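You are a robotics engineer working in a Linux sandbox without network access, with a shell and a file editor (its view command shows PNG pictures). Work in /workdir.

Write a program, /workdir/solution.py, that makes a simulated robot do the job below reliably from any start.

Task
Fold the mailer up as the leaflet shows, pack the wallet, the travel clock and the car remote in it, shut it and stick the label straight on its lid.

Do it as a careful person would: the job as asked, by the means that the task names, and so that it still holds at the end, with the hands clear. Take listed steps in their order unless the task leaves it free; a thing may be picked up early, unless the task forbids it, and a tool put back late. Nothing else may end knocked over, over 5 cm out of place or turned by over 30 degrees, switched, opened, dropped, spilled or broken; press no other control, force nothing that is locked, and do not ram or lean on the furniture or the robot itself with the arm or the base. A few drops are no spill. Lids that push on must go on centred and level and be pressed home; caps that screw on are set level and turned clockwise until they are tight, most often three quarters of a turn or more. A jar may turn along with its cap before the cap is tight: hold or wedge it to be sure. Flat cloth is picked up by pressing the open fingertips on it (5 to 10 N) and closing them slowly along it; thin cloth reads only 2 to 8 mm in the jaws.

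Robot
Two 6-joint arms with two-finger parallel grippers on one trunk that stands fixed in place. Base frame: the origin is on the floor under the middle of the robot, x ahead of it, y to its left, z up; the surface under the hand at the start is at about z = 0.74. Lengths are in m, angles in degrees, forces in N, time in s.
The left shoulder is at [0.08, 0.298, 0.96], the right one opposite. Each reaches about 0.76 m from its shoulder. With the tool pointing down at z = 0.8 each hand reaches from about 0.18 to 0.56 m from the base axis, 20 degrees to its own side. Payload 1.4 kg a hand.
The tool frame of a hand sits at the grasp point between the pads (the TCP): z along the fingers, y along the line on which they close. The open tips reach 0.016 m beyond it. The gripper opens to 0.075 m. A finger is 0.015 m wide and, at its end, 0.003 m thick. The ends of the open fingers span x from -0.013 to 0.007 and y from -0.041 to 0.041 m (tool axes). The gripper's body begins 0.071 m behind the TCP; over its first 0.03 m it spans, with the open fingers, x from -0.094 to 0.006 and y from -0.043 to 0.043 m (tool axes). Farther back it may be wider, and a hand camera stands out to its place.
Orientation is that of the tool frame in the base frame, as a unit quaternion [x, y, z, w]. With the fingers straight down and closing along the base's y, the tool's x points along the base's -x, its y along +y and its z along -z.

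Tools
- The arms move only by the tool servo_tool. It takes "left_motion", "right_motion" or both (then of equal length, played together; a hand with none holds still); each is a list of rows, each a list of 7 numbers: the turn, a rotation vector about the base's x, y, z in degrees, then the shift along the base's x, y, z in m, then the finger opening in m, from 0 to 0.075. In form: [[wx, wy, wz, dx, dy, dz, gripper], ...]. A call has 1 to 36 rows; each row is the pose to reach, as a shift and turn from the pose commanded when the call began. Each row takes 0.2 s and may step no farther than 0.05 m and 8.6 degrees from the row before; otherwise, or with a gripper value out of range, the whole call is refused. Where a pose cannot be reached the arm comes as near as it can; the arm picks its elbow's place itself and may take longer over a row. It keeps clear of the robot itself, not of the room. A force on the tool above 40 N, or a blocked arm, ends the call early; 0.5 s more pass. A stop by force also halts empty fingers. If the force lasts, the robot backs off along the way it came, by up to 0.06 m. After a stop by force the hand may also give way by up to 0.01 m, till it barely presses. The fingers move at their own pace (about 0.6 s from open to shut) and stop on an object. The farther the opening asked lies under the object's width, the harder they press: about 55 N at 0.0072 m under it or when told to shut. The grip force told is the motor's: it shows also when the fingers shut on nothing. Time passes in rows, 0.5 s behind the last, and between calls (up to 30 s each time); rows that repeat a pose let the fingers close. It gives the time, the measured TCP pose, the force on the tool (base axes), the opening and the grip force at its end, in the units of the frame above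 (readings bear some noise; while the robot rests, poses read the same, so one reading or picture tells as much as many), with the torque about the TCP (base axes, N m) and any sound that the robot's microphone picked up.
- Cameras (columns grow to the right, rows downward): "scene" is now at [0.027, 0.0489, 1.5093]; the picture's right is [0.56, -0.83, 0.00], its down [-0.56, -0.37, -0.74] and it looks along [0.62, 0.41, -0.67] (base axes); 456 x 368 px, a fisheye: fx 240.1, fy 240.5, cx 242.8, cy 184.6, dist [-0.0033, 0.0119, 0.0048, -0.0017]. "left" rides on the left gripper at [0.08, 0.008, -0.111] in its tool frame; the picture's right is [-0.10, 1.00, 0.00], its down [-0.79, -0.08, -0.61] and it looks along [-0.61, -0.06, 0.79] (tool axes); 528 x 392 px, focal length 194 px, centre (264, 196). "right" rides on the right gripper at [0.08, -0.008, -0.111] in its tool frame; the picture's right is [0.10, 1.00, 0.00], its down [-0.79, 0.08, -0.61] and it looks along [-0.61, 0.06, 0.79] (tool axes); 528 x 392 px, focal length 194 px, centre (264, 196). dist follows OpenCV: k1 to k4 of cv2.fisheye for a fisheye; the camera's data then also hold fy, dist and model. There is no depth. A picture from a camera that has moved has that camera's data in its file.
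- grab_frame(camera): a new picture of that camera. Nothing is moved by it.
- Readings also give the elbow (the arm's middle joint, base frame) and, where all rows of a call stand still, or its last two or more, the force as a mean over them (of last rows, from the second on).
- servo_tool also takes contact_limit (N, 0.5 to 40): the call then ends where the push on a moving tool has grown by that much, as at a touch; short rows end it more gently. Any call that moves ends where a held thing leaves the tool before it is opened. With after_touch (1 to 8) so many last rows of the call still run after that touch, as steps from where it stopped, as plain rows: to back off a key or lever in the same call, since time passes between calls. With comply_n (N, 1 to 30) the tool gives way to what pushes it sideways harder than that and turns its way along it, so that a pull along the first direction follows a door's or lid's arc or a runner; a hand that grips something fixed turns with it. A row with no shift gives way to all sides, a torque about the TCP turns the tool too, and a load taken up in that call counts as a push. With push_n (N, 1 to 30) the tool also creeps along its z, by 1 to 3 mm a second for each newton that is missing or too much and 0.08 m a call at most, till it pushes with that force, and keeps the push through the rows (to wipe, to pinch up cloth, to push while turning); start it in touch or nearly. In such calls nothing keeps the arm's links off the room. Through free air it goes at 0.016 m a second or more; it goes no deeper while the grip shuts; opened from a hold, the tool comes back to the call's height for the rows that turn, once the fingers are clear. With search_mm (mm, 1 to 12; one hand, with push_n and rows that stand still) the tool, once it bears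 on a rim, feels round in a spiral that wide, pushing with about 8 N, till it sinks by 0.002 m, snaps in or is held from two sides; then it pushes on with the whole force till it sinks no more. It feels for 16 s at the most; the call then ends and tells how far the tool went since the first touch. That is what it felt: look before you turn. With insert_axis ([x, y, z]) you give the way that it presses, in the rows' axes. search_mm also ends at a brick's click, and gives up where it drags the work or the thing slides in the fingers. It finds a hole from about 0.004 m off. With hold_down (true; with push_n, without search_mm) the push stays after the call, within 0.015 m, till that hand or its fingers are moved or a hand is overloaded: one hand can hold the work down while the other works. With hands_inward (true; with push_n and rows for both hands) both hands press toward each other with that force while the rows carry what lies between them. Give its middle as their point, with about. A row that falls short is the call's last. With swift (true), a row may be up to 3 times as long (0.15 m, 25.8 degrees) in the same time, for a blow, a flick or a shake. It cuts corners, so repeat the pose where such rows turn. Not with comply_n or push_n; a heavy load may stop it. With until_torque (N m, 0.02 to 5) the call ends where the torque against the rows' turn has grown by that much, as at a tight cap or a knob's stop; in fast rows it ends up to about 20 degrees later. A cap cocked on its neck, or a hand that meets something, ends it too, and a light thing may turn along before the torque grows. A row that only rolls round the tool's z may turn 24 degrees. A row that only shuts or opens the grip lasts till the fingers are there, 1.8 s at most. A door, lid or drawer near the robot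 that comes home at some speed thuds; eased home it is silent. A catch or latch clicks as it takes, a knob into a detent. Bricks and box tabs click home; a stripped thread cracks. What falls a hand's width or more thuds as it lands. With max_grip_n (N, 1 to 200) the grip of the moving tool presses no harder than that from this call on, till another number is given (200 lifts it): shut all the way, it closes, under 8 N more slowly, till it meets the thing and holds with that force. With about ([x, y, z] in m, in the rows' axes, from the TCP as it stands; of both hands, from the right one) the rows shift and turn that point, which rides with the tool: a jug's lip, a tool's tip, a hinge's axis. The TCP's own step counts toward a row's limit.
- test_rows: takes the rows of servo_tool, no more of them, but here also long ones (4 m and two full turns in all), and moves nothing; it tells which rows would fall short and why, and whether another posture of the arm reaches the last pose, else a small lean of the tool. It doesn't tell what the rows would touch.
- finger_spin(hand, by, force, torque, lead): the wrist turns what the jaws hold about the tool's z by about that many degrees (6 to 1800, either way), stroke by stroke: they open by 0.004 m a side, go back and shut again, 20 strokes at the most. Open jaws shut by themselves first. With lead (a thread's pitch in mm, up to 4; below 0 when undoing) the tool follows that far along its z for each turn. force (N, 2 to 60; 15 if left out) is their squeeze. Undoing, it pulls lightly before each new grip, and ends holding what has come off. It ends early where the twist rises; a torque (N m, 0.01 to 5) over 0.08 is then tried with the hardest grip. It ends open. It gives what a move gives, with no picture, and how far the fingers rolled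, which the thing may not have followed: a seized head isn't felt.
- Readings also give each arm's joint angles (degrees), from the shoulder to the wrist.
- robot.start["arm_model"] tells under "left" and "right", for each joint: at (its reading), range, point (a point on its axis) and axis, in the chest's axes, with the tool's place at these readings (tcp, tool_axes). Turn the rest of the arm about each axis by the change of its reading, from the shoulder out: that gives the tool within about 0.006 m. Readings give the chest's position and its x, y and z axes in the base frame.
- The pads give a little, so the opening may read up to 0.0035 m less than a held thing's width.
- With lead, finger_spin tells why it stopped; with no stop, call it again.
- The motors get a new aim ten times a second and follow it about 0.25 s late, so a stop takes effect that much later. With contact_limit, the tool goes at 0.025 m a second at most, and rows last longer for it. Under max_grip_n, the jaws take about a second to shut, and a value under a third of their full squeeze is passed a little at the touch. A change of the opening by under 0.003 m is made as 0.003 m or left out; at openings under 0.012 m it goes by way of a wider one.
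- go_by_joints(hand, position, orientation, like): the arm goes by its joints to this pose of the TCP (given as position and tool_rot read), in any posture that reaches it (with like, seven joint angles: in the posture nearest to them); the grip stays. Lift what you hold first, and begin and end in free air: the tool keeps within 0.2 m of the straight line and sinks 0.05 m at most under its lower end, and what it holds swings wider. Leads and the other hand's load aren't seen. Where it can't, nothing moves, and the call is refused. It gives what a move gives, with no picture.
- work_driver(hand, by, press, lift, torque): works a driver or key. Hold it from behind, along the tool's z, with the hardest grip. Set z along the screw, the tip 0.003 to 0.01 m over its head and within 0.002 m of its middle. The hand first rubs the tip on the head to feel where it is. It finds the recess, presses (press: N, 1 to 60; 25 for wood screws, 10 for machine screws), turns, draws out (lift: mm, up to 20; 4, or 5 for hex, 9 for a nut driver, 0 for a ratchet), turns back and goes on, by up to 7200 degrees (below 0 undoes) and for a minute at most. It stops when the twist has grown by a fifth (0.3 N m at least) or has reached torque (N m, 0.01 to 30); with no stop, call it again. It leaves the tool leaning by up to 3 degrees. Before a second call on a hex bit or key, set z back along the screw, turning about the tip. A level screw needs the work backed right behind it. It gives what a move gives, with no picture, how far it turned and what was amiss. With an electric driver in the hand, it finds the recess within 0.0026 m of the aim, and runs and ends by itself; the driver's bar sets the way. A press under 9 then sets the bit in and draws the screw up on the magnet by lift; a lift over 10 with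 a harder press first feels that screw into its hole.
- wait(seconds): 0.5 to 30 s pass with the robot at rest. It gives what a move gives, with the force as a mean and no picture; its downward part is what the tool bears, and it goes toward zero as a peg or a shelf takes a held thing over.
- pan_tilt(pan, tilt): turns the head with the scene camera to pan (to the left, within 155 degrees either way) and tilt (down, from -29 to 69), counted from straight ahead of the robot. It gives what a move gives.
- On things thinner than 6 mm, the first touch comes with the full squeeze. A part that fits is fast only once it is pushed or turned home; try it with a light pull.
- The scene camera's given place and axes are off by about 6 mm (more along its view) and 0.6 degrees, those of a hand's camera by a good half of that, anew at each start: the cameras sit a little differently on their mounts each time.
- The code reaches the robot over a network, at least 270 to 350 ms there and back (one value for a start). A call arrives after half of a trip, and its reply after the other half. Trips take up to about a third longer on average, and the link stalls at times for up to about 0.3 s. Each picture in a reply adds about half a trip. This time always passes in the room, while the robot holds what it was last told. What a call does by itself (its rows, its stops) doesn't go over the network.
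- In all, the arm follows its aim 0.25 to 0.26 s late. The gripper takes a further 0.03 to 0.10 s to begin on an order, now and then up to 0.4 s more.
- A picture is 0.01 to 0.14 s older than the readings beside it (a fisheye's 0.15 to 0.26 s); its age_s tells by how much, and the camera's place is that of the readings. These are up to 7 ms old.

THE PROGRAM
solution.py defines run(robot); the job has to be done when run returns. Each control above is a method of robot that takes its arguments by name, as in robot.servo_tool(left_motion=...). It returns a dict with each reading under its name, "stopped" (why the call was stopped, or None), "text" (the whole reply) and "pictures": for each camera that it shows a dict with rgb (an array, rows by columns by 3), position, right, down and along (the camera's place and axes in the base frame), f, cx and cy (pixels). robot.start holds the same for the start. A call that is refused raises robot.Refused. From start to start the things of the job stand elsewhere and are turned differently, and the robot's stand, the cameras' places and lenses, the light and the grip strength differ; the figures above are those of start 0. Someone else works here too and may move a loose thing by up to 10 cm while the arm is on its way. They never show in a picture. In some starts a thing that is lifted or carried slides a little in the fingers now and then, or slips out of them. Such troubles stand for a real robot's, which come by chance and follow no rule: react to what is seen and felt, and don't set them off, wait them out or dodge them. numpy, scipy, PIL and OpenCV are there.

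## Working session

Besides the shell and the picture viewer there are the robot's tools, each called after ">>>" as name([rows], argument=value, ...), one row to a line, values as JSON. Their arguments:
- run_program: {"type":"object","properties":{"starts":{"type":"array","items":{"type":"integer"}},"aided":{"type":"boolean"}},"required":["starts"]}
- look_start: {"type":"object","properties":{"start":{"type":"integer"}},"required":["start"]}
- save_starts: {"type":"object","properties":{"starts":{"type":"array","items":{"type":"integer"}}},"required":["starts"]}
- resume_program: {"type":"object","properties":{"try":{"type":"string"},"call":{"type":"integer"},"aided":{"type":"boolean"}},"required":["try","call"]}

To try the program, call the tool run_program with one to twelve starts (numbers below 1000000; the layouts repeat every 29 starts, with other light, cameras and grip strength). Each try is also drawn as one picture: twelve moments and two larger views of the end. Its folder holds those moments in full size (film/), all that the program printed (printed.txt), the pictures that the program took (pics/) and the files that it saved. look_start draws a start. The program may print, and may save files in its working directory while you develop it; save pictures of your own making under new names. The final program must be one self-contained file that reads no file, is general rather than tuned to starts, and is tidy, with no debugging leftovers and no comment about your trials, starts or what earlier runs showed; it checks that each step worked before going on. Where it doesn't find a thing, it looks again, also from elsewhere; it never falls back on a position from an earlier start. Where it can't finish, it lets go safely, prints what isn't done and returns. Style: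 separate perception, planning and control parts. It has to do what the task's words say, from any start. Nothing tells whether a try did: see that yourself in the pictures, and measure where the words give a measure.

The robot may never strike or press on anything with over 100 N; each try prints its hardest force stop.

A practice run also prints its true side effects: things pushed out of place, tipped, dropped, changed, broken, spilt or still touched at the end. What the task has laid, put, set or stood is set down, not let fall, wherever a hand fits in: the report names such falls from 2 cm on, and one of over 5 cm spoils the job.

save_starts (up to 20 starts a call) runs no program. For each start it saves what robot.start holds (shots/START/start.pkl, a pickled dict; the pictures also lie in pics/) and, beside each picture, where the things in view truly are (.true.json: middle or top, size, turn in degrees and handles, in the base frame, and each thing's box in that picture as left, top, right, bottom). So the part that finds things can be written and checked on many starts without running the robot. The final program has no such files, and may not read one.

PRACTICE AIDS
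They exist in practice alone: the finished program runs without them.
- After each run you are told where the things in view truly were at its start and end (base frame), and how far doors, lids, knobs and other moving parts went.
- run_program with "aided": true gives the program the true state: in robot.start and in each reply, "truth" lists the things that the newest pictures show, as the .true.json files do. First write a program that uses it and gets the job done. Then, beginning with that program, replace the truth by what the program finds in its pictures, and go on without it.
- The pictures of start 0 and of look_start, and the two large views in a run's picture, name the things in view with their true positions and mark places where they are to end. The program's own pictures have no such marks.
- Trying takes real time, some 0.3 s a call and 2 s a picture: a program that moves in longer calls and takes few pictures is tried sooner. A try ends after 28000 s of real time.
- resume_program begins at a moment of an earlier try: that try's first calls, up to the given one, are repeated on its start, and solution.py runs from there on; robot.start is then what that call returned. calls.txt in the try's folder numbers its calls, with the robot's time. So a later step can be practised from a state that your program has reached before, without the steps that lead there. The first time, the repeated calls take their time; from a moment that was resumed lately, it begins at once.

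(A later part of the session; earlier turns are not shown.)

```bash
cd /workdir; cat src/2_perception.py
```

```text
# ======================================================================================================================
# Perception
# ======================================================================================================================

class Picture:
    """A picture with its camera's place and its pixels sorted by colour, measured against the table's own."""

    def __init__(self, shot, axes, origin, arms, tint=None):
        self.axes, self.origin = axes, origin
        self.focal = np.array([shot['f'], shot.get('fy', shot['f'])])
        self.fisheye = shot['dist'] if shot.get('model') == 'fisheye' else None
        self.centre = np.array([shot['cx'], shot['cy']]) - 0.5
        self.rgb = cv2.GaussianBlur(np.asarray(shot['rgb'], np.float32), (0, 0), 0.7)
        log = np.log(self.rgb + 5)
        warm, red, light = log[..., 0] - log[..., 2], log[..., 0] - log[..., 1], log.mean(2)
        if tint is None:
            lit = light > np.log(35)
            bluest = lit & (np.abs(warm - np.percentile(warm[lit], 4)) < 0.1)
            tint = np.median(warm[bluest]), np.median(red[bluest])
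        self.tint = tint
        warm, red = warm - tint[0], red - tint[1]
        table = warm < 0.14
        light = light - np.median(light[table & (light > np.log(35))] if table.mean() > 0.03 else light)
        table &= light > -0.9
        card = (warm > 0.55) & (red > 0.2) & (red < 0.62)
        seen = ~self.hidden_by(*arms)
        grey = seen & ~table & (warm < 0.55)
        self.layers = {'table': table, 'card': card, 'ground': table | card, 'thing': seen & ~table & ~card,
                       'red': seen & (red > 0.62), 'pale': grey & (light > -0.15), 'dark': grey & (light < -0.25),
                       'white': grey & (light > 0.1)}
        self.layers['not card'] = seen & ~card
        self.layers['not white'] = ~self.layers['white'] & (light < 0.35) & seen

    def project(self, points):
        local = (points - self.origin) @ self.axes
        if self.fisheye is None:
            return self.centre + self.focal * local[..., :2] / np.maximum(local[..., 2:], 5)
        off = np.linalg.norm(local[..., :2], axis=-1, keepdims=True) + 1e-9
        angle = np.arctan2(off, local[..., 2:])
        bent = angle * np.polyval([*self.fisheye[::-1], 1], angle ** 2)
        return self.centre + self.focal * local[..., :2] * bent / off

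    def paint(self, clouds):
        """The mask of the pixels that convex clouds of points cover."""
        mask = np.zeros(self.rgb.shape[:2], np.uint8)
        for cloud in clouds:
            cloud = cloud[(cloud - self.origin) @ self.axes[:, 2] > 15]
            if len(cloud) > 2:
                cv2.fillConvexPoly(mask, cv2.convexHull((16 * self.project(cloud)).astype(np.int32)), 1, shift=4)
        return mask > 0

    def cover(self, shape):
        return self.paint(np.vstack([solid.corners, solid.points[::3]]) @ R.T + t for solid, R, t in shape)

    def hidden_by(self, middles, radii):
        apart = np.linalg.norm(middles - self.origin, axis=1) > radii + 35
        ball = unit(np.array([v for v in itertools.product((-1, 0, 1), repeat=3) if any(v)], float))
        margins = np.where(radii > 40, 28, 3)       # the elbow's housing stands out from the upper arm
        return self.paint(middles[apart, None] + (radii + margins)[apart, None, None] * ball)

    def read(self, mask, pixels):
        """A mask's values at pixels; False outside the picture."""
        u, v = np.moveaxis(np.round(pixels).astype(int), -1, 0)
        height, width = mask.shape
        return (u >= 0) & (u < width) & (v >= 0) & (v < height) & mask[v.clip(0, height - 1), u.clip(0, width - 1)]

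    def silhouette(self, shape):
        """The points on a shape's outline in this picture: their solid, place in it, pixel and outward normal."""
        found = []
        for number, (solid, R, t) in enumerate(shape):
            eye = (self.origin - t) @ R
            across = unit(np.cross(solid.starts - eye, solid.tangents))
            heights = (solid.corners - eye) @ across.T
            sense = (heights.max(0) < 0.01).astype(int) - (heights.min(0) > -0.01)
            chosen = sense[solid.edge_of] != 0
            edges, local = solid.edge_of[chosen], solid.points[chosen]
            if solid.half[2] <= BOARD / 2:      # a board's cut edge is dark: the edge that shows is its near face's
                local[:, 2] = solid.middle[2] + np.copysign(solid.half[2], eye[2])
            found.append((np.full(len(edges), number), local, local @ R.T + t, solid.tangents[edges] @ R.T,
                          (sense[:, None] * across)[edges] @ R.T))
        owners, local, points, tangents, outward = map(np.concatenate, zip(*found))
        pixels = self.project(points)
        normals = unit(self.project(points + 0.2 * tangents) - pixels)[:, ::-1] * [1, -1]
        normals *= np.sign(((self.project(points + 0.2 * outward) - pixels) * normals).sum(1, keepdims=True))
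        clear = ~self.cover(shape)
        free = self.read(clear, pixels + 2.8 * normals) & self.read(clear, pixels + 4.5 * normals)
        free &= (points - self.origin) @ self.axes[:, 2] > 30
        return owners[free], local[free], pixels[free], normals[free]

    def find_edges(self, pixels, normals, radius, inside, outside):
        """Where along each normal one layer gives way to another: whether it does, and how many pixels out."""
        steps = np.arange(-radius - 3, radius + 3.1, 0.5)
        track = pixels[:, None] + steps[:, None] * normals[:, None]
        colours = np.stack([map_coordinates(self.rgb[..., c], [track[..., 1], track[..., 0]], order=1)
                            for c in range(3)], -1)
        change = np.linalg.norm(colours[:, 7:-3] - colours[:, 3:-7], axis=-1)
        peak = (change[:, 1:-1] >= change[:, :-2]) & (change[:, 1:-1] >= change[:, 2:])
        valid = self.read(self.layers[inside], track[:, 1:-11]) & self.read(self.layers[outside], track[:, 11:-1])
        strength = change[:, 1:-1] * peak * valid / (1 + (steps[6:-6] / (2 * radius)) ** 2)
        best, rows = strength.argmax(1), np.arange(len(pixels))
        before, at, after = (change[rows, best + k] for k in range(3))
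        fine = np.clip(0.25 * (before - after) / np.minimum(before - 2 * at + after, -1e-6), -0.25, 0.25)
        return strength[rows, best] > 8, steps[6:-6][best] + fine

    def support(self, shape, number):
        """How well the edges of one board of a shape show: each point that should be in view counts from -1 to 1."""
        solid, R, t = shape[number]
        eye = (self.origin - t) @ R - solid.middle
        if abs(eye[2]) < 0.25 * np.linalg.norm(eye) or np.linalg.norm(eye) > 450:
            return 0
        near = (solid.points[:, 2] > solid.middle[2]) == (eye[2] > 0)
        points, tangents = solid.points[near] @ R.T + t, solid.tangents[solid.edge_of[near]] @ R.T
        pixels = self.project(points)
        normals = unit(self.project(points + 0.2 * tangents) - pixels)[:, ::-1] * [1, -1]
        seen = self.read(self.layers['ground'], pixels - 4 * normals) & self.read(self.layers['ground'], pixels + 4 * normals)
        for other, R, t in shape[:number] + shape[number + 1:]:
            start, ends = (self.origin - t) @ R, (points - t) @ R
            share = (start[2] - BOARD / 2) / (start[2] - ends[:, 2:] + 1e-9)
            seen &= (np.abs(share[:, 0] - 0.49) > 0.49) | (other.distance(start + share * (ends - start)) > 0)
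        track = pixels[:, None] + np.arange(-3, 4)[:, None] * normals[:, None]
        light = np.log(5 + map_coordinates(self.rgb[..., 0], [track[..., 1], track[..., 0]], order=1))
        return (np.clip(np.abs(light[:, 3:] - light[:, :-3]).max(1) / 0.08, 0, 2) - 1)[seen].sum()

    def shadow(self, points):
        """Where on the table's plane the camera sees points."""
        return (self.origin + (points - self.origin) * self.origin[2] / (self.origin[2] - points[:, 2:]))[:, :2]


PLAN_STEP = 4


def plan_grid(middle, half):
    xs, ys = (m + PLAN_STEP * np.arange(-(h // PLAN_STEP), h // PLAN_STEP + 1) for m, h in zip(middle, half))
    return np.stack(np.meshgrid(xs, ys, 0., indexing='ij'), -1)[:, :, 0]


def large_patches(mask, share, width):
    """The patches of a mask that are wider than so many cells and have a share of the largest one's area."""
    _, patches, stats, _ = cv2.connectedComponentsWithStats(cv2.morphologyEx(np.uint8(mask), cv2.MORPH_OPEN, np.ones((width, width))))
    areas = stats[1:, cv2.CC_STAT_AREA]
    return np.isin(patches, 1 + np.flatnonzero(areas >= share * areas.max(initial=0)))


def find_table(picture):
    """The rectangle round the table's colour."""
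    grid = plan_grid((600, 0), (480, 950))
    blue = large_patches(picture.read(picture.layers['table'], picture.project(grid)), 0.1, 7)
    if not blue.any():
        raise Trouble('the table is not in view')
    return cv2.boxPoints(cv2.minAreaRect(np.float32(grid[blue][:, :2]))).astype(float)


def find_leaflet(picture, world):
    """The upright block round the leaflet's pale patch that takes up least of the table."""
    grid = plan_grid((600, 0), (480, 950))
    on_table = world.inside_table(grid) > 20
    pale = large_patches(picture.read(picture.layers['pale'], picture.project(grid)) & on_table, 1, 3)
    if pale.sum() * PLAN_STEP ** 2 < 150 ** 2:
        return []
    blocks = []
    for yaw in range(0, 90, 2):
        patch, table = (to_local((0, 0, yaw), grid[cells])[:, :2] for cells in (pale, on_table))
        low, high = patch.min(0), patch.max(0)
        blocks.append((((table >= low) & (table <= high)).all(1).sum(), yaw, low[0], high[0], low[1], high[1]))
    _, yaw, *bounds = min(blocks)
    return alone(Solid(rectangle(*bounds), 0, 270, 50), rot(Z, yaw))


def match(picture, contrast, shape, guess, reach, yaws):
    """The pose near a guess at which a shape's shadow covers most of its colour and is ringed by the ground's.

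    contrast gives for points on the table 1 where they show the colour and -1 where they show the ground.
    """
    shadows = [[picture.shadow(corners_of([one])) for one in moved(shape, *frame([*guess[:2], yaw]))] for yaw in yaws]
    cloud = np.concatenate(sum(shadows, []))
    middle, half = (cloud.max(0) + cloud.min(0)) / 2, np.ptp(cloud, axis=0) / 2 + 24
    plan, patch = np.float32(contrast(plan_grid(middle, half + reach))), plan_grid(middle, half)
    best = (-np.inf, None)
    for yaw, shadow in zip(yaws, shadows):
        mask = np.zeros(patch.shape[:2], np.uint8)
        for points in shadow:
            cells = 16 * (points - patch[0, 0, :2])[:, ::-1] / PLAN_STEP
            cv2.fillConvexPoly(mask, cv2.convexHull(cells.astype(np.int32)), 1, shift=4)
        ring = cv2.dilate(mask, np.ones((9, 9))) - mask
        scores = cv2.matchTemplate(plan, np.float32(mask / mask.sum() - ring / ring.sum()) / 2, cv2.TM_CCORR)
        cell = np.unravel_index(scores.argmax(), scores.shape)
        if scores[cell] > best[0]:
            shift = PLAN_STEP * (cell - (np.array(scores.shape) - 1) / 2)
            best = scores[cell], np.array([*(guess[:2] + shift * (1 - corners_of(shape)[:, 2].mean() / picture.origin[2])), yaw])
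    return best


Fit = namedtuple('Fit', 'values covariance count share')


def fit(pictures, shape_of, start, spread, inside, outside, radii):
    """The values near a start for which a shape's outline lies on the edges in the pictures."""
    start = np.array(start, float)
    values, prior, nudge = start.copy(), np.diag(1 / np.square(spread, dtype=float)), 0.05
    for radius in radii:
        shape = shape_of(values)
        nudged = [[np.array(column) for column in list(zip(*shape_of(values + nudge * e)))[1:]] for e in np.eye(len(start))]
        slopes, gaps, expected = [np.zeros((0, len(start)))], [np.zeros(0)], 0
        for picture in pictures:
            owners, local, pixels, normals = picture.silhouette(shape)
            if not len(owners):
                continue
            found, gap = picture.find_edges(pixels, normals, radius, inside, outside)
            shifts = [((picture.project(apply(R[owners], local) + t[owners]) - pixels) * normals).sum(1) for R, t in nudged]
            slopes.append(np.stack(shifts, 1)[found] / nudge)
            gaps.append(gap[found])
            expected += (picture.read(picture.layers[inside], pixels - 3 * normals)
                         | picture.read(picture.layers[outside], pixels - 3 * normals)).sum()
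        slopes, gaps, step = np.concatenate(slopes), np.concatenate(gaps), np.zeros(len(start))
        for scale in radius * np.array([1, 0.5, 0.3, 0.2, 0.2]):
            weights = 1 / (1 + ((gaps - slopes @ step) / scale) ** 2)
            information = slopes.T @ (weights[:, None] * slopes) + prior
            step = np.linalg.solve(information, slopes.T @ (weights * gaps) + prior @ (start - values))
        values += step
    count = int((np.abs(gaps - slopes @ step) < 1.5).sum())
    return Fit(values, np.linalg.inv(information), count, count / max(expected, 1))


# How a thing looks: its colour and the ground's for finding it, and the layers on the two sides of its outline.
Look = namedtuple('Look', 'colour ground inside outside period')
LOOKS = {'mailer': Look('card', 'table', 'card', 'table', 360),
         'wallet': Look('red', 'ground', 'thing', 'ground', 180),
         'clock': Look('pale', 'ground', 'thing', 'ground', 180),
         'remote': Look('dark', 'ground', 'thing', 'ground', 180),
         'label': Look('white', 'dark', 'white', 'not white', 180)}
Sighting = namedtuple('Sighting', 'camera motors axes origin weight placing')


class Calibration:
    """The errors of both arms and of the scene camera, worked out from sightings of the flat blank."""

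    ARM_SPREAD = np.r_[0.7, 1, 1, 1.5, 1.5, 3, [0.25] * 3, [3.5] * 3, [0.5] * 3, [5] * 3]
    USUAL = -0.75 * np.isin(np.arange(42), (13, 31))           # both shoulders lean back a little
    SCENE_SPREAD = np.r_[[0.6] * 3, 6, 6, 9]
    HAND_NOISE, SCENE_NOISE = np.r_[[0.05] * 3, [0.3] * 3], np.r_[[0.01] * 3, [0.1] * 3]

    def __init__(self):
        self.errors = self.USUAL.copy()
        self.placings = []
        self.sightings = []

    def arm(self, side, errors=None):
        errors = self.errors if errors is None else errors
        return Arm(side, errors[:18] if side == RIGHT else errors[18:36])

    def scene(self, axes, origin, errors=None):
        errors = self.errors if errors is None else errors
        return axes @ rotation(errors[36:39]), origin + axes @ errors[39:42]

    def add(self, picture, camera, state):
        """Measures a camera's place from the blank. state holds the arm's motor angles or the scene camera's place."""
        pose, origin = self.placings[-1], picture.origin
        blank = moved(mailer_shape({}), *frame(pose))

        def seen_from(shift):
            back = rotation(shift[:3]).T
            return moved(blank, back, origin - back @ (origin + shift[3:]))

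        first = not any(s.camera == camera for s in self.sightings)
        radii = (8, 5, 3, 3) if camera == 'scene' else (40, 28, 18, 10, 5, 3, 3) if first else (24, 14, 8, 4, 3)
        found = fit([picture], seen_from, np.zeros(6), [4] * 3 + [15] * 3, 'card', 'table', radii)
        if found.count < 70 or found.share < 0.6:
            return False
        R, t = frame(pose)
        noise = self.SCENE_NOISE if camera == 'scene' else self.HAND_NOISE
        weight = np.linalg.cholesky(np.linalg.inv(0.5 * found.covariance + np.diag(noise ** 2))).T
        self.sightings.append(Sighting(camera, state, R.T @ rotation(found.values[:3]) @ picture.axes,
                                       R.T @ (origin + found.values[3:] - t), weight, len(self.placings) - 1))
        return True

    def misfits(self, values):
        """How far each sighting lies from what the errors and the blank's placings predict, in spreads."""
        placings, misfits = values[42:].reshape(-1, 3), np.zeros((len(self.sightings), 6))
        for camera in {s.camera for s in self.sightings}:
            numbers = [n for n, s in enumerate(self.sightings) if s.camera == camera]
            _, states, axes, origins, weights, placing = zip(*(self.sightings[n] for n in numbers))
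            if camera == 'scene':
                own_axes, own_origins = self.scene(*map(np.array, zip(*states)), values)
            else:
                arm = self.arm(camera, values)
                own_axes, own_origins = arm.camera(arm.from_motors(np.array(states)))
            R, t = frame(placings[list(placing)])
            gaps = np.hstack([turn_between(R @ np.array(axes), own_axes), own_origins - apply(R, origins) - t])
            misfits[numbers] = apply(np.array(weights), gaps)
        return misfits

    def solve(self):
        """Gauss-Newton steps in which sightings that fit badly count less."""
        values = np.r_[self.errors, np.ravel(self.placings)]
        usual = np.r_[self.USUAL, values[42:]]
        prior = np.diag(np.r_[self.ARM_SPREAD, self.ARM_SPREAD, self.SCENE_SPREAD, np.full(len(values) - 42, 100)] ** -2.)
        for _ in range(2):
            gaps = self.misfits(values).ravel()
            slopes = np.stack([self.misfits(values + 0.01 * e).ravel() - gaps for e in np.eye(len(values))], 1) / 0.01
            weights = np.ones(len(gaps))
            for _ in range(6):
                step = np.linalg.solve(slopes.T @ (weights[:, None] * slopes) + prior, prior @ (usual - values) - slopes.T @ (weights * gaps))
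                weights = np.repeat(1 / (1 + ((gaps + slopes @ step).reshape(-1, 6) ** 2).mean(1) / 9), 6)
            values = values + step
        self.errors, self.placings = values[:42], list(values[42:].reshape(-1, 3))
        return np.sqrt(np.mean(self.misfits(values) ** 2, axis=1))


class Eyes:
    """Takes pictures and keeps the world up to date with them. A camera is 'scene' or a hand's side."""

    def __init__(self, rig, world):
        self.rig, self.world = rig, world
        self.calibration = Calibration()
        self.tints = {}

    def take(self, camera):
        """A new picture, and the state of the camera from which its place was reckoned."""
        shot = self.rig.grab(camera)
        if camera == 'scene':
            u, _, v = np.linalg.svd(np.array([shot['right'], shot['down'], shot['along']]).T)
            state = u @ v, 1000 * np.array(shot['position']) - TABLE_TOP
            place = self.calibration.scene(*state)
        else:
            hand = self.rig.hands[camera]
            state = hand.bent_motors()
            place = hand.arm.camera(hand.arm.from_motors(state))
        arms = [np.concatenate(parts) for parts in zip(*(hand.spheres() for hand in self.rig.hands.values()))]
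        picture = Picture(shot, *place, arms, self.tints.get(camera))
        self.tints[camera] = picture.tint
        return picture, state

    def pictures(self, *cameras):
        return [self.take(camera)[0] for camera in cameras]

    def calibrate(self, camera):
        """Adds a sighting of the flat blank, if the camera sees enough of it."""
        picture, state = self.take(camera)
        if not self.calibration.add(picture, camera, state):
            return False
        self.misfits = self.calibration.solve()
        for side, hand in self.rig.hands.items():
            hand.arm = self.calibration.arm(side)
        self.world.poses['mailer'] = self.calibration.placings[-1]
        return True

    def search(self, name, picture, guess=(500, 0, 0), reach=(400, 760), turn=180, step=10, least=0.3, glossy=False):
        """The coarse pose of a thing near a guess, or None. An item that is taken for glossy may have any colour."""
        world, look, pose = self.world, LOOKS[name], np.array(guess, float)
        if name in ITEM_SIZES:
            others = world.shapes(('feeder', 'label', *(ITEM_SIZES if glossy else ())), but=(name,)) + world.leaflet + TRUNK_SLICES
            layer = np.where(picture.layers['thing' if glossy else look.colour] & ~picture.cover(others), 1, -1)
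        else:
            layer = picture.layers[look.colour].astype(int) - picture.layers[look.ground]

        def contrast(grid):
            pixels = picture.project(grid)
            return (picture.read(layer > 0, pixels).astype(int) - picture.read(layer < 0, pixels)) * (world.inside_table(grid) > 0)

        shape, turn = world.shape(name, (0, 0, 0)), min(turn, look.period / 2)
        _, pose = match(picture, contrast, shape, pose, np.array(reach), pose[2] + np.arange(-turn, turn + 1, step))
        self.score, pose = match(picture, contrast, shape, pose, np.array([40, 40]), pose[2] + step * np.arange(-1, 1.1, 0.25))
        return pose if self.score > least else None

    def find_feeder(self, picture):
        """The pose of the label on its feeder, which lies behind it, or None."""
        pose = self.search('label', picture)
        if pose is None:
            return None
        pose = max((pose + [0, 0, turn] for turn in (0, 90, 180, 270)),
                   key=lambda turned: picture.layers['thing'][picture.cover(self.world.shape('feeder', turned))].mean())
        return self.refine('label', [picture], pose).values

    def refine(self, name, pictures, guess, radii=(8, 5, 3), spread=(12, 12, 10)):
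        look = LOOKS[name]
        return fit(pictures, lambda pose: self.world.shape(name, pose), guess, spread, look.inside, look.outside, radii)

    def scan_fold(self, pictures, name, angles):
        """Sets a fold to the angle at which the mailer covers most card and least table, and the panel's edges show."""
        R, t = frame(self.world.poses['mailer'])
        worth = [p.layers['card'].astype(float) - p.layers['table'] for p in pictures]
        sizes = [np.sum((p.origin - t) ** 2) / np.prod(p.focal) for p in pictures]
        scores = []
        for angle in angles:
            shape = moved(mailer_shape({**self.world.folds, name: angle}), R, t)
            scores.append(sum(size * w[p.cover(shape)].sum() + 40 * p.support(shape, list(PANELS).index(name))
                              for p, w, size in zip(pictures, worth, sizes)) - 0.5 * abs(angle - self.world.folds[name]))
        self.world.folds[name] = float(angles[int(np.argmax(scores))])

    def fit_mailer(self, pictures, loose, radii, spread=(8, 8, 4)):
        """Fits the mailer's pose and its loose folds to the pictures."""
        world = self.world

        def shape_of(values):
            return moved(mailer_shape({**world.folds, **dict(zip(loose, values[3:]))}), *frame(values[:3]))

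        start = np.r_[world.poses['mailer'], [world.folds[name] for name in loose]]
        return fit(pictures, shape_of, start, np.r_[spread, [4] * len(loose)], 'card', 'not card', radii)

    def find_item(self, name, picture):
        pose = self.search(name, picture, least=0.35)
        if pose is None and set(ITEM_SIZES) - set(self.world.poses) == {name}:      # the last one is told by its shape
            pose = self.search(name, picture, least=0.42, glossy=True)
        return None if pose is None else self.refine(name, [picture], pose, (4, 3), (4, 4, 5)).values

    def find_blank(self, picture):
        pose = self.search('mailer', picture)
        return None if pose is None else self.refine('mailer', [picture], pose).values

    def notice_shift(self):
        """Begins a new placing of the blank if it has been moved since the last."""
        picture, = self.pictures('scene')
        known = self.calibration.placings[-1]
        found = self.refine('mailer', [picture], known)
        pose = found.values if found.share > 0.6 else self.find_blank(picture)
        if pose is not None and np.linalg.norm(pose_change(known, pose) * [1, 1, 3]) > 8:
            self.calibration.placings.append(pose)

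    def close_up(self, name, side):
        """Measures the pose of an item or the label with a hand's camera. Tells whether it is near where it was."""
        (picture,), known = self.pictures(side), self.world.poses[name]
        pose = self.search(name, picture, known, (24, 24), 15, 5, 0.4, glossy=True)
        if pose is None and name in ITEM_SIZES:
            pose = self.search(name, picture, known, (130, 130), 90, 5, 0.4)
        if pose is not None:
            self.world.poses[name] = self.refine(name, [picture], pose, (7, 4, 3), (5, 5, 5)).values
        return pose is not None

    def sees_in_box(self, name):
        """Whether enough of an item's colour shows in the box's opening."""
        (picture,), pose = self.pictures('scene'), self.world.poses['mailer']
        opening, item = picture.cover(moved(OPENING, *frame(pose))), picture.cover(self.world.shape(name, pose))
        self.score = picture.layers[LOOKS[name].colour][opening].sum() / item.sum()
        return self.score > 0.12

    def find_stuck_label(self, guess):
        """The pose of the label on the lid, near a guess, or None."""
        pictures = self.pictures('scene', *SIDES)
        found = self.refine('label', pictures, self.refine('label', pictures[:1], guess).values, (5, 3))
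        self.score = found.share
        return found.values if found.count > 40 and found.share > 0.5 else None

    def track_mailer(self, pictures, scans, least):
        """Measures the mailer's pose and folds. scans gives the angles to try for the folds that may have changed much."""
        world = self.world
        loose = [name for name in PANELS if name in scans or name in world.loose]
        pose, folds = world.poses['mailer'], dict(world.folds)
        for reach, turn in ((0, 0), (40, 10), (160, 40), (200, 180)):
            guess = self.search('mailer', pictures[0], pose, (reach, reach), turn, 5) if reach else pose
            if guess is None:
                continue
            world.poses['mailer'] = guess
            world.poses['mailer'] = self.fit_mailer(pictures, [], (12, 7, 4)).values
            for name, angles in scans.items():
                self.scan_fold(pictures, name, angles)
            found = self.fit_mailer(pictures, loose, (6, 4, 3))
            world.poses['mailer'] = found.values[:3]
            world.folds.update(zip(loose, found.values[3:]))
            self.share = found.share
            if found.count > 100 and found.share > least:
                return True
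            world.poses['mailer'] = pose
            world.folds.update(folds)
        return False
```

```bash
cd /workdir; cat src/5_job.py
```

```text
# ======================================================================================================================
# The job
# ======================================================================================================================

class Worker:
    """What all steps share: doing manoeuvres on the mailer, looking at it and trying again."""

    def __init__(self, robot):
        self.world = World()
        self.rig = Rig(robot, self.world)
        self.hands, self.poses, self.folds = self.rig.hands, self.world.poses, self.world.folds
        self.eyes = Eyes(self.rig, self.world)
        self.planner = Planner(self.world, self.hands)
        self.holds = {}                     # for each hand that holds the mailer, the mailer's pose as that hand has it

    def go_on(self, plans):
        plans = {side: placed(aims, side, self.holds.get(side, self.poses['mailer'])) for side, aims in plans.items()}
        if len(plans) == 1:
            self.rig.follow(*plans.popitem())
        else:
            self.rig.move(plans)

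    def do(self, plans):
        for side, aims in plans.items():
            self.rig.travel(side, aims[0].for_side(side).placed(self.poses['mailer']))
        self.go_on({side: aims[1:] for side, aims in plans.items()})

    def hold(self, plans):
        self.do(plans)
        self.holds.update({side: self.poses['mailer'] for side in plans})

    def release(self, plans):
        self.go_on({side: aims[-2::-1] for side, aims in plans.items()})
        for side in plans:
            del self.holds[side]

    def let_go(self, side, hold, folds):
        """Ends a hold, after which some folds are expected to spring to other angles, and looks."""
        if side in self.holds:
            self.release({side: hold})
            self.folds.update(folds)
            self.look()

    def slide(self, holds, stage):
        """The hands that hold the mailer at these waypoints take it to its place for a stage."""
        if not self.planner.is_placed(stage):
            for side in set(SIDES) - set(holds):
                self.go_to(side, parked(side))
            start = self.poses['mailer']
            route = poses_between(start, start + pose_change(start, self.planner.places[stage]))
            self.rig.move({side: [aim.for_side(side).placed(pose) for pose in route] for side, aim in holds.items()})
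            self.poses['mailer'] = route[-1]
            self.holds.update({side: route[-1] for side in holds})

    def go_to(self, side, aim):
        if np.linalg.norm(self.hands[side].aim.tool[1] - aim.tool[1]) > 25:
            self.rig.travel(side, aim)

    def park(self):
        for side in SIDES:
            self.go_to(side, parked(side))

    def look(self, scans=None):
        """Measures the mailer with all cameras, if need be again with the free hands out of the way."""
        for where, least in ((self.planner.watch_point, 0.6), (parked, 0.6), (self.planner.watch_point, 0.45)):
            for side in SIDES:
                if side not in self.holds:
                    self.go_to(side, where(side))
            if self.eyes.track_mailer(self.eyes.pictures('scene', *SIDES), scans or {}, least):
                return
        raise Trouble('the mailer is not to be made out')

    def back_off(self):
        """Gets the hands free of what they touch, last the one that holds the mailer."""
        for side in sorted(SIDES, key=lambda side: side in self.holds):
            hand = self.hands[side]
            middles, radii = hand.spheres()
            if hand.adrift or len(hand.load) or min(clearance(middles, radii, self.world.obstacles()), (middles[:, 2] - radii).min()) < 10:
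                with contextlib.suppress(Trouble):
                    self.rig.withdraw(side)
        self.holds.clear()

    def attempt(self, step, *arguments):
        """Does a step, and gets the hands free if it is interrupted. Tells whether it ran through."""
        try:
            step(*arguments)
            return True
        except Trouble as trouble:
            print(f'Interrupted: {trouble}.')
            self.back_off()
            return False

    def insist(self, step):
        """Does a step, and if it breaks down takes it up once more from what the cameras show."""
        if not self.attempt(step):
            if self.planner.places:
                self.look()
            step()

    def until(self, done, step, check, failure, tries=4):
        """Repeats a step, which is told how often it has been tried, and a check, till it has worked."""
        for count in range(tries):
            if done():
                return
            self.attempt(step, count)
            check()
        if not done():
            raise Trouble(failure)

    def crease(self, name, least, step, scan, tries=4):
        """Repeats a step till a fold stands at an angle at least."""
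        def check():
            self.world.loose.add(name)
            self.look({name: scan})

        self.until(lambda: self.folds[name] >= least, step, check, f'the {name} panel does not stay folded', tries)


class Preparer(Worker):
    """Finding the things, making room and bringing the blank to where it is folded."""

    HEAD_POSES = ((0, 60), (25, 52), (-25, 52))

    def survey(self):
        self.park()
        self.rig.turn_head(*self.HEAD_POSES[0])
        picture, = self.eyes.pictures('scene')
        self.world.table = find_table(picture)
        self.world.leaflet = find_leaflet(picture, self.world)
        self.look_round('mailer', self.eyes.find_blank, picture)
        self.locate_feeder(picture)
        self.locate(*ITEM_SIZES)

    def look_round(self, name, find, picture):
        """Finds a thing in the picture, or else in new ones with the head turned. One that has got hidden is not lost."""
        found = find(picture)
        if found is None:
            self.park()
            for head in self.HEAD_POSES:
                self.rig.turn_head(*head)
                if (found := find(*self.eyes.pictures('scene'))) is not None:
                    break
            self.rig.turn_head(*self.HEAD_POSES[0])
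        if found is not None:
            self.poses[name] = found
        elif name not in self.poses:
            raise Trouble(f'the {name} is not to be seen')

    def locate(self, *names):
        """Finds items, with the hands out of the way."""
        self.park()
        picture, = self.eyes.pictures('scene')
        for name in names:
            self.look_round(name, partial(self.eyes.find_item, name), picture)

    def locate_feeder(self, picture):
        self.look_round('label', self.eyes.find_feeder, picture)
        self.poses['feeder'] = self.poses['label']

    def calibrate(self):
        """Measures the errors of the arms and the cameras from views of the flat blank."""
        self.eyes.calibration.placings.append(self.poses['mailer'])
        self.eyes.calibrate('scene')
        for side in SIDES:
            seen = 0
            for view in itertools.chain(self.planner.calibration_views(side), self.planner.calibration_views(side, 14)):
                if not self.attempt(self.rig.travel, side, view):
                    continue
                self.eyes.notice_shift()
                seen += self.eyes.calibrate(side)
                if seen == 8:
                    break
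            if seen < 5:
                raise Trouble(f'the {NAME[side]} hand does not see the blank')
            self.go_to(side, parked(side))
        self.eyes.calibrate('scene')
        self.locate_feeder(*self.eyes.pictures('scene'))

    def pick_up(self, name, leads):
        """Takes up an item, if some grasp has room, and gives that grasp."""
        for _ in range(5):
            self.locate(name)
            choices = self.planner.grasps(name, self.poses[name], leads, self.world.obstacles(but=(name,)))
            if not choices:
                return None
            side, lead, turn = choices[0]
            hand, planned = self.hands[side], self.poses[name]
            self.go_to(-side, parked(-side))
            self.rig.travel(side, take_up(grasp(name, lead).placed(planned + [0, 0, turn]))[0])
            if not self.eyes.close_up(name, side) or np.linalg.norm(pose_change(planned, self.poses[name]) * [1, 1, 2]) > 35:
                self.go_to(side, parked(side))
                continue
            *close, lift = take_up(grasp(name, lead).placed(self.poses[name] + [0, 0, turn]))
            self.rig.move({side: close})
            if is_gripped(name, hand.width):
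                hand.load = load_of(name, lead)
                self.rig.move({side: [lift]})
                return side, lead, turn
            self.rig.withdraw(side)
        raise Trouble(f'the {name} cannot be taken up')

    def carry(self, name, side, aims):
        """Takes the item in a hand to the first waypoint, and sets it down by the others."""
        hand = self.hands[side]
        self.rig.travel(side, aims[0], but=(name,), pace=25)
        if not is_gripped(name, hand.width):
            raise Trouble(f'the {name} has slipped out of the jaws')
        hand.load = NOTHING
        self.rig.move({side: aims[1:]})

    def draw_near(self, name):
        """Rakes in an item that no grasp can get at."""
        side, axes, end = self.planner.raking(name)
        planned = self.poses[name]
        self.rig.travel(side, rake(axes, planned, end)[0].but(dwell=2))
        if self.eyes.close_up(name, side):
            self.rig.move({side: rake(axes, self.poses[name], end)})
            self.poses[name] = end
        self.go_to(side, parked(side))

    def put_aside(self, name, space):
        """Moves an item to where it is out of the way and can be taken up for packing."""
        for _ in range(5):
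            if choice := self.pick_up(name, ANY_LEAD):
                break
            self.draw_near(name)
        else:
            raise Trouble(f'the {name} is out of reach')
        side, lead, turn = choice
        pose = self.planner.resting_place(name, side, lead, turn, space)
        pose = self.poses[name] + [0, 0, turn] if pose is None else pose
        self.carry(name, side, put_down(grasp(name, lead).placed(pose), ITEM_SIZES[name][0]))
        self.poses[name] = pose
        self.go_to(side, parked(side))

    def clear_the_way(self, stage, route=()):
        """Puts aside the items that lie in the way of the work from a stage on, and of the blank's route."""
        stages = list(self.planner.stages)
        space = self.planner.work_space(stages[stages.index(stage):], route)
        self.locate(*ITEM_SIZES)
        for name in sorted(ITEM_SIZES, key=lambda name: -abs(self.poses[name][1])):
            self.until(lambda: clearance(*space, self.world.shape(name)) > 14, lambda _: self.put_aside(name, space),
                       lambda: self.locate(name), f'the {name} lies in the way')

    def fetch_far_items(self):
        """Brings in what is beyond the jaws' reach, while the box is not yet in the way of that."""
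        self.locate(*ITEM_SIZES)
        for name in ITEM_SIZES:
            if not self.planner.grasps(name, self.poses[name], ANY_LEAD, self.world.furniture()):
                self.attempt(self.put_aside, name, self.planner.work_space(self.planner.stages, self.planner.blank_route()))

    def place_blank(self):
        def stroke(_):
            route = self.planner.blank_route()
            self.clear_the_way('prise', route)
            plans, end = self.planner.drag_stroke(route)
            for side, aims in plans.items():
                self.rig.travel(side, aims[0])
            self.rig.move({side: aims[1:] for side, aims in plans.items()})
            self.poses['mailer'] = end

        self.planner.plan_places()
        self.fetch_far_items()
        self.until(lambda: self.planner.is_placed('prise'), stroke, self.look, 'the blank does not get to its place', 12)


class Job(Preparer):
    """The steps of the leaflet."""

    def raise_inner_walls(self):
        """They are the handles by which the blank is held."""
        def prise(side, attempt):
            hold = {-side: hold_far_outer_wall(16 + 2 * attempt)}
            self.hold(hold)
            self.do({side: prise_inner_wall(8 + 1.2 * attempt)})
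            self.release(hold)

        self.clear_the_way('prise')
        self.look()
        for side in SIDES:
            self.crease(part(side, 'inner'), 30, lambda attempt: prise(side, attempt), range(0, 75, 4), 5)

    def take_inner_walls(self, stage):
        """Both hands hold the blank by the upright inner walls, at its place for a stage."""
        self.go_on({side: [on_inner_wall(90, press=2)] for side in self.holds})
        self.hold({side: hold_inner_wall(self.folds[part(side, 'inner')]) for side in SIDES if side not in self.holds})
        self.slide({side: on_inner_wall(90, press=1) for side in SIDES}, stage)

    def anchor_blank(self, upright=90):
        """The right hand alone goes on holding the blank down, which would otherwise rock back on its lid."""
        self.go_on({RIGHT: [on_inner_wall(ANCHORED, press=2), on_inner_wall(ANCHORED, press=12, dwell=1)]})
        self.release({LEFT: hold_inner_wall(50, upright)})
        self.folds['right inner'] = ANCHORED

    def break_long_creases(self):
        def tilt(wall):
            lead = TILTS[wall][1]
            self.take_inner_walls(wall)
            for side in SIDES:
                self.go_on({side: regrip_inner_wall(0, lead)})
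            self.go_on({side: tilt_base(wall) for side in SIDES})
            for side in SIDES:
                self.go_on({side: regrip_inner_wall(lead, 0)})
            self.anchor_blank()

        def move(_):
            self.take_inner_walls('walls')
            self.anchor_blank()

        self.clear_the_way('front')
        self.look()
        for wall in TILTS:
            self.crease(wall, 20, lambda _: tilt(wall), range(0, 60, 4))
        self.until(lambda: self.planner.is_placed('walls'), move, self.look, 'the blank does not get to its place')

    def raise_long_walls(self):
        def push(manoeuvre, wall, count):
            if RIGHT not in self.holds:
                self.hold({side: hold_inner_wall(self.folds[part(side, 'inner')], ANCHORED) for side in SIDES})
                self.slide({side: on_inner_wall(ANCHORED, press=1) for side in SIDES}, 'walls')
                self.anchor_blank(ANCHORED)
                self.look()
            self.do({LEFT: manoeuvre(self.folds[wall], 149 + min(count, 2))})

        self.world.loose.add('lid')
        for manoeuvre, wall in ((push_back_wall, 'back'), (push_front_wall, 'front')):
            self.crease(wall, 75, partial(push, manoeuvre, wall), range(20, 104, 4))
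        self.let_go(RIGHT, hold_inner_wall(50, ANCHORED, 12), {'right inner': 52})

    def hold_front(self, side, stage):
        """A hand holds the box by its front wall, at its place for a stage."""
        if side not in self.holds:
            hold = hold_front_wall(self.folds['front'])
            self.hold({side: hold[:-1]})
            self.slide({side: hold_front_wall(90, 1)[-1]}, stage)
            self.go_on({side: hold[-1:]})
            self.folds['front'] = 90
            self.look()

    def under_tuck(self, side, aims):
        """A hand does a manoeuvre while the other holds the box down by the tuck flap."""
        self.hold({-side: hold_tuck(self.folds['back'], self.folds['lid'])})
        self.do({side: aims})
        self.release({-side: hold_tuck()})

    def place_box(self, stage):
        def move(_):
            self.hold_front(LEFT, stage)
            self.release({LEFT: hold_front_wall(90)})

        self.until(lambda: self.planner.is_placed(stage), move, self.look, 'the box does not get to its place')

    def held(self, side, aims):
        """A hand does a manoeuvre on its side of the box while the other holds the front wall."""
        self.hold_front(-side, NAME[side])
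        self.do({side: aims})

    def fold_ears(self, side):
        """Till a side is built, the back wall would give way under its ear, and is held by way of the tuck flap."""
        def back_ear(count):
            if wall_is_free and -side not in self.holds:
                self.hold({-side: hold_tuck(self.folds['back'], self.folds['lid'], 9, 10)})
                self.folds.update({'back': 89, 'lid': 9})
                self.look()
            elif not wall_is_free:
                self.hold_front(-side, NAME[side])
            self.do({side: fold_back_ear(148 + 3 * count)})

        wall_is_free = self.folds[part(-side, 'outer')] < 90
        if wall_is_free:
            self.place_box(NAME[side])
        self.crease(part(side, 'back ear'), 60, back_ear, range(0, 104, 6))
        if wall_is_free:
            self.let_go(-side, hold_tuck(87, 6, 9), {'back': 82, 'lid': 6})
        self.crease(part(side, 'front ear'), 60, lambda count: self.held(side, fold_front_ear(143 + 3 * count)), range(0, 104, 6))

    def roll_side_in(self, side):
        """Rolls the side wall over the ears and presses it till its tabs click into the base."""
        outer, top, inner = (part(side, name) for name in ('outer', 'top', 'inner'))

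        def hoist(_):
            if 2 * self.folds['back'] + self.folds['lid'] > 175:
                self.held(side, push_lid_back(self.folds['back'], self.folds['lid']))
                self.folds['lid'] = -5
            self.held(side, hoist_side(self.folds[inner]))

        def roll(_):
            self.crease(outer, 22, hoist, range(0, 70, 4), 3)
            self.held(side, roll_side() + seat_palm())
            self.folds.update({outer: 55, top: 40, inner: 75})
            hold = hold_front_wall(90)
            if self.folds['back'] < 84:     # the ear of a wall that leans back would prop the roll up
                self.release({-side: hold})
                self.hold({-side: hold_tuck(self.folds['back'], self.folds['lid'])})
                hold = hold_tuck(86, 3)
            for press, gap in zip(np.linspace(30, 36, 9), itertools.cycle((9.4, 9.1, 9.7))):
                if self.rig.clicks == clicks:
                    self.go_on({side: press_roll(press, gap)})
            self.go_on({side: leave_roll()})
            self.release({-side: hold})

        def check():
            if self.rig.clicks == clicks:
                self.look({outer: range(0, 94, 4), inner: range(40, 110, 4)})

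        clicks = self.rig.clicks
        self.until(lambda: self.rig.clicks > clicks, roll, check, f'the {NAME[side]} side does not latch', 3)
        self.world.loose -= {name for name in PANELS if name.startswith(NAME[side])}
        self.folds.update({name: 90 for name in (outer, top, inner, part(side, 'front ear'), part(side, 'back ear'))}, front=88, back=87)
        self.look()

    def build_side(self, side):
        if self.folds[part(side, 'outer')] < 90:
            self.clear_the_way(NAME[side])
            self.look()
            self.fold_ears(side)
            self.roll_side_in(side)

    def pack(self, name):
        def put_in(_):
            self.place_box('pack')
            choice = self.pick_up(name, PACKING[name][2])
            if choice:
                side, lead, _ = choice
                self.carry(name, side, [aim.placed(self.poses['mailer']) for aim in put_in_box(name, lead)])
            else:
                self.put_aside(name, self.planner.work_space(['pack'], ()))

        def check():
            self.look()
            if self.eyes.sees_in_box(name):
                del self.poses[name]

        self.until(lambda: name not in self.poses, put_in, check, f'the {name} does not get into the box', 6)

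    def fold_wings(self):
        self.place_box('shut')
        for side in SIDES:
            self.crease(part(side, 'wing'), 76, lambda n: self.under_tuck(side, fold_wing(151 + 4 * n)), range(0, 110, 4))

    def shut_lid(self):
        def close(_):
            self.hold({RIGHT: hold_tuck(self.folds['back'], self.folds['lid'])})
            self.hold({LEFT: hold_wing(self.folds['left wing'])})
            self.go_on({RIGHT: crease_tuck() + fold_tuck()})
            del self.holds[RIGHT]
            self.rig.trim(RIGHT, frame(self.poses['mailer'])[0].T[1:])
            self.go_on({RIGHT: [clasp_lid(0, wider, wider / 14).but(dwell=1) for wider in (36, 28, 20, 15, 10, 5, 0)]})
            self.go_on({LEFT: leave_wing()})
            self.holds.clear()
            self.go_on({RIGHT: lower_lid()})
            self.rig.trim(RIGHT, np.eye(3)[2:])
            self.go_on({RIGHT: press_lid_home()})
            self.folds.update({'lid': 90, 'tuck': 90, **both('wing', 90)})

        self.crease('lid', 80, close, range(0, 94, 3), 1)

    def take_label(self):
        def peel(_):
            aims = peel_label(self.planner.pinch)
            self.rig.travel(RIGHT, aims[0].placed(self.poses['label']))
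            self.eyes.close_up('label', RIGHT)
            self.rig.move({RIGHT: placed(aims, RIGHT, self.poses['label'])})

        def check():
            if not self.eyes.close_up('label', RIGHT):
                del self.poses['label']
                self.hands[RIGHT].load = LABEL_LOAD

        self.until(lambda: 'label' not in self.poses, peel, check, 'the label does not come off its feeder')

    def stick_label(self):
        """One hand lays the label on the lid, and the other pins it there and then presses it on all over."""
        self.take_label()
        self.do({RIGHT: lay_label(self.planner.pinch)})
        self.hands[RIGHT].load = NOTHING
        self.hold({LEFT: pin_label()})
        self.go_on({RIGHT: leave_label(self.planner.pinch)})
        self.release({LEFT: pin_label()})
        self.look()
        box = self.poses['mailer']
        label = self.eyes.find_stuck_label(np.r_[to_world(box, [LABEL_SPOT, 0, 0])[:2], box[2]])
        if label is None:
            raise Trouble('the label is not on the lid')
        self.go_to(RIGHT, parked(RIGHT))
        self.rig.travel(LEFT, placed(press_label(), LEFT, label)[0])
        self.rig.move({LEFT: placed(press_label(), LEFT, label)})
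        print(f'The label is on the lid, turned by {wrap(label[2] - box[2]):.0f} degrees.')

    def steps(self):
        return [('find the things', self.survey), ('measure the arms', self.calibrate), ('lay the blank straight', self.place_blank),
                ('raise the inner walls', self.raise_inner_walls), ('break the long creases', self.break_long_creases),
                ('raise the long walls', self.raise_long_walls),
                *((f'build the {NAME[side]} side', partial(self.build_side, side)) for side in SIDES),
                *((f'pack the {name}', partial(self.pack, name)) for name in PACKING),
                ('fold the wings', self.fold_wings), ('shut the lid', self.shut_lid), ('stick the label on', self.stick_label)]


def run(robot):
    job = Job(robot)
    steps = job.steps()
    try:
        while steps:
            job.insist(steps[0][1])
            del steps[0]
    except (Trouble, robot.Refused) as trouble:
        print(f'Giving up: {trouble}. Not done: {", ".join(title for title, _ in steps)}.')
    try:
        job.back_off()
        job.park()
    except (Trouble, robot.Refused) as trouble:
        print(f'The hands are not parked: {trouble}.')
```

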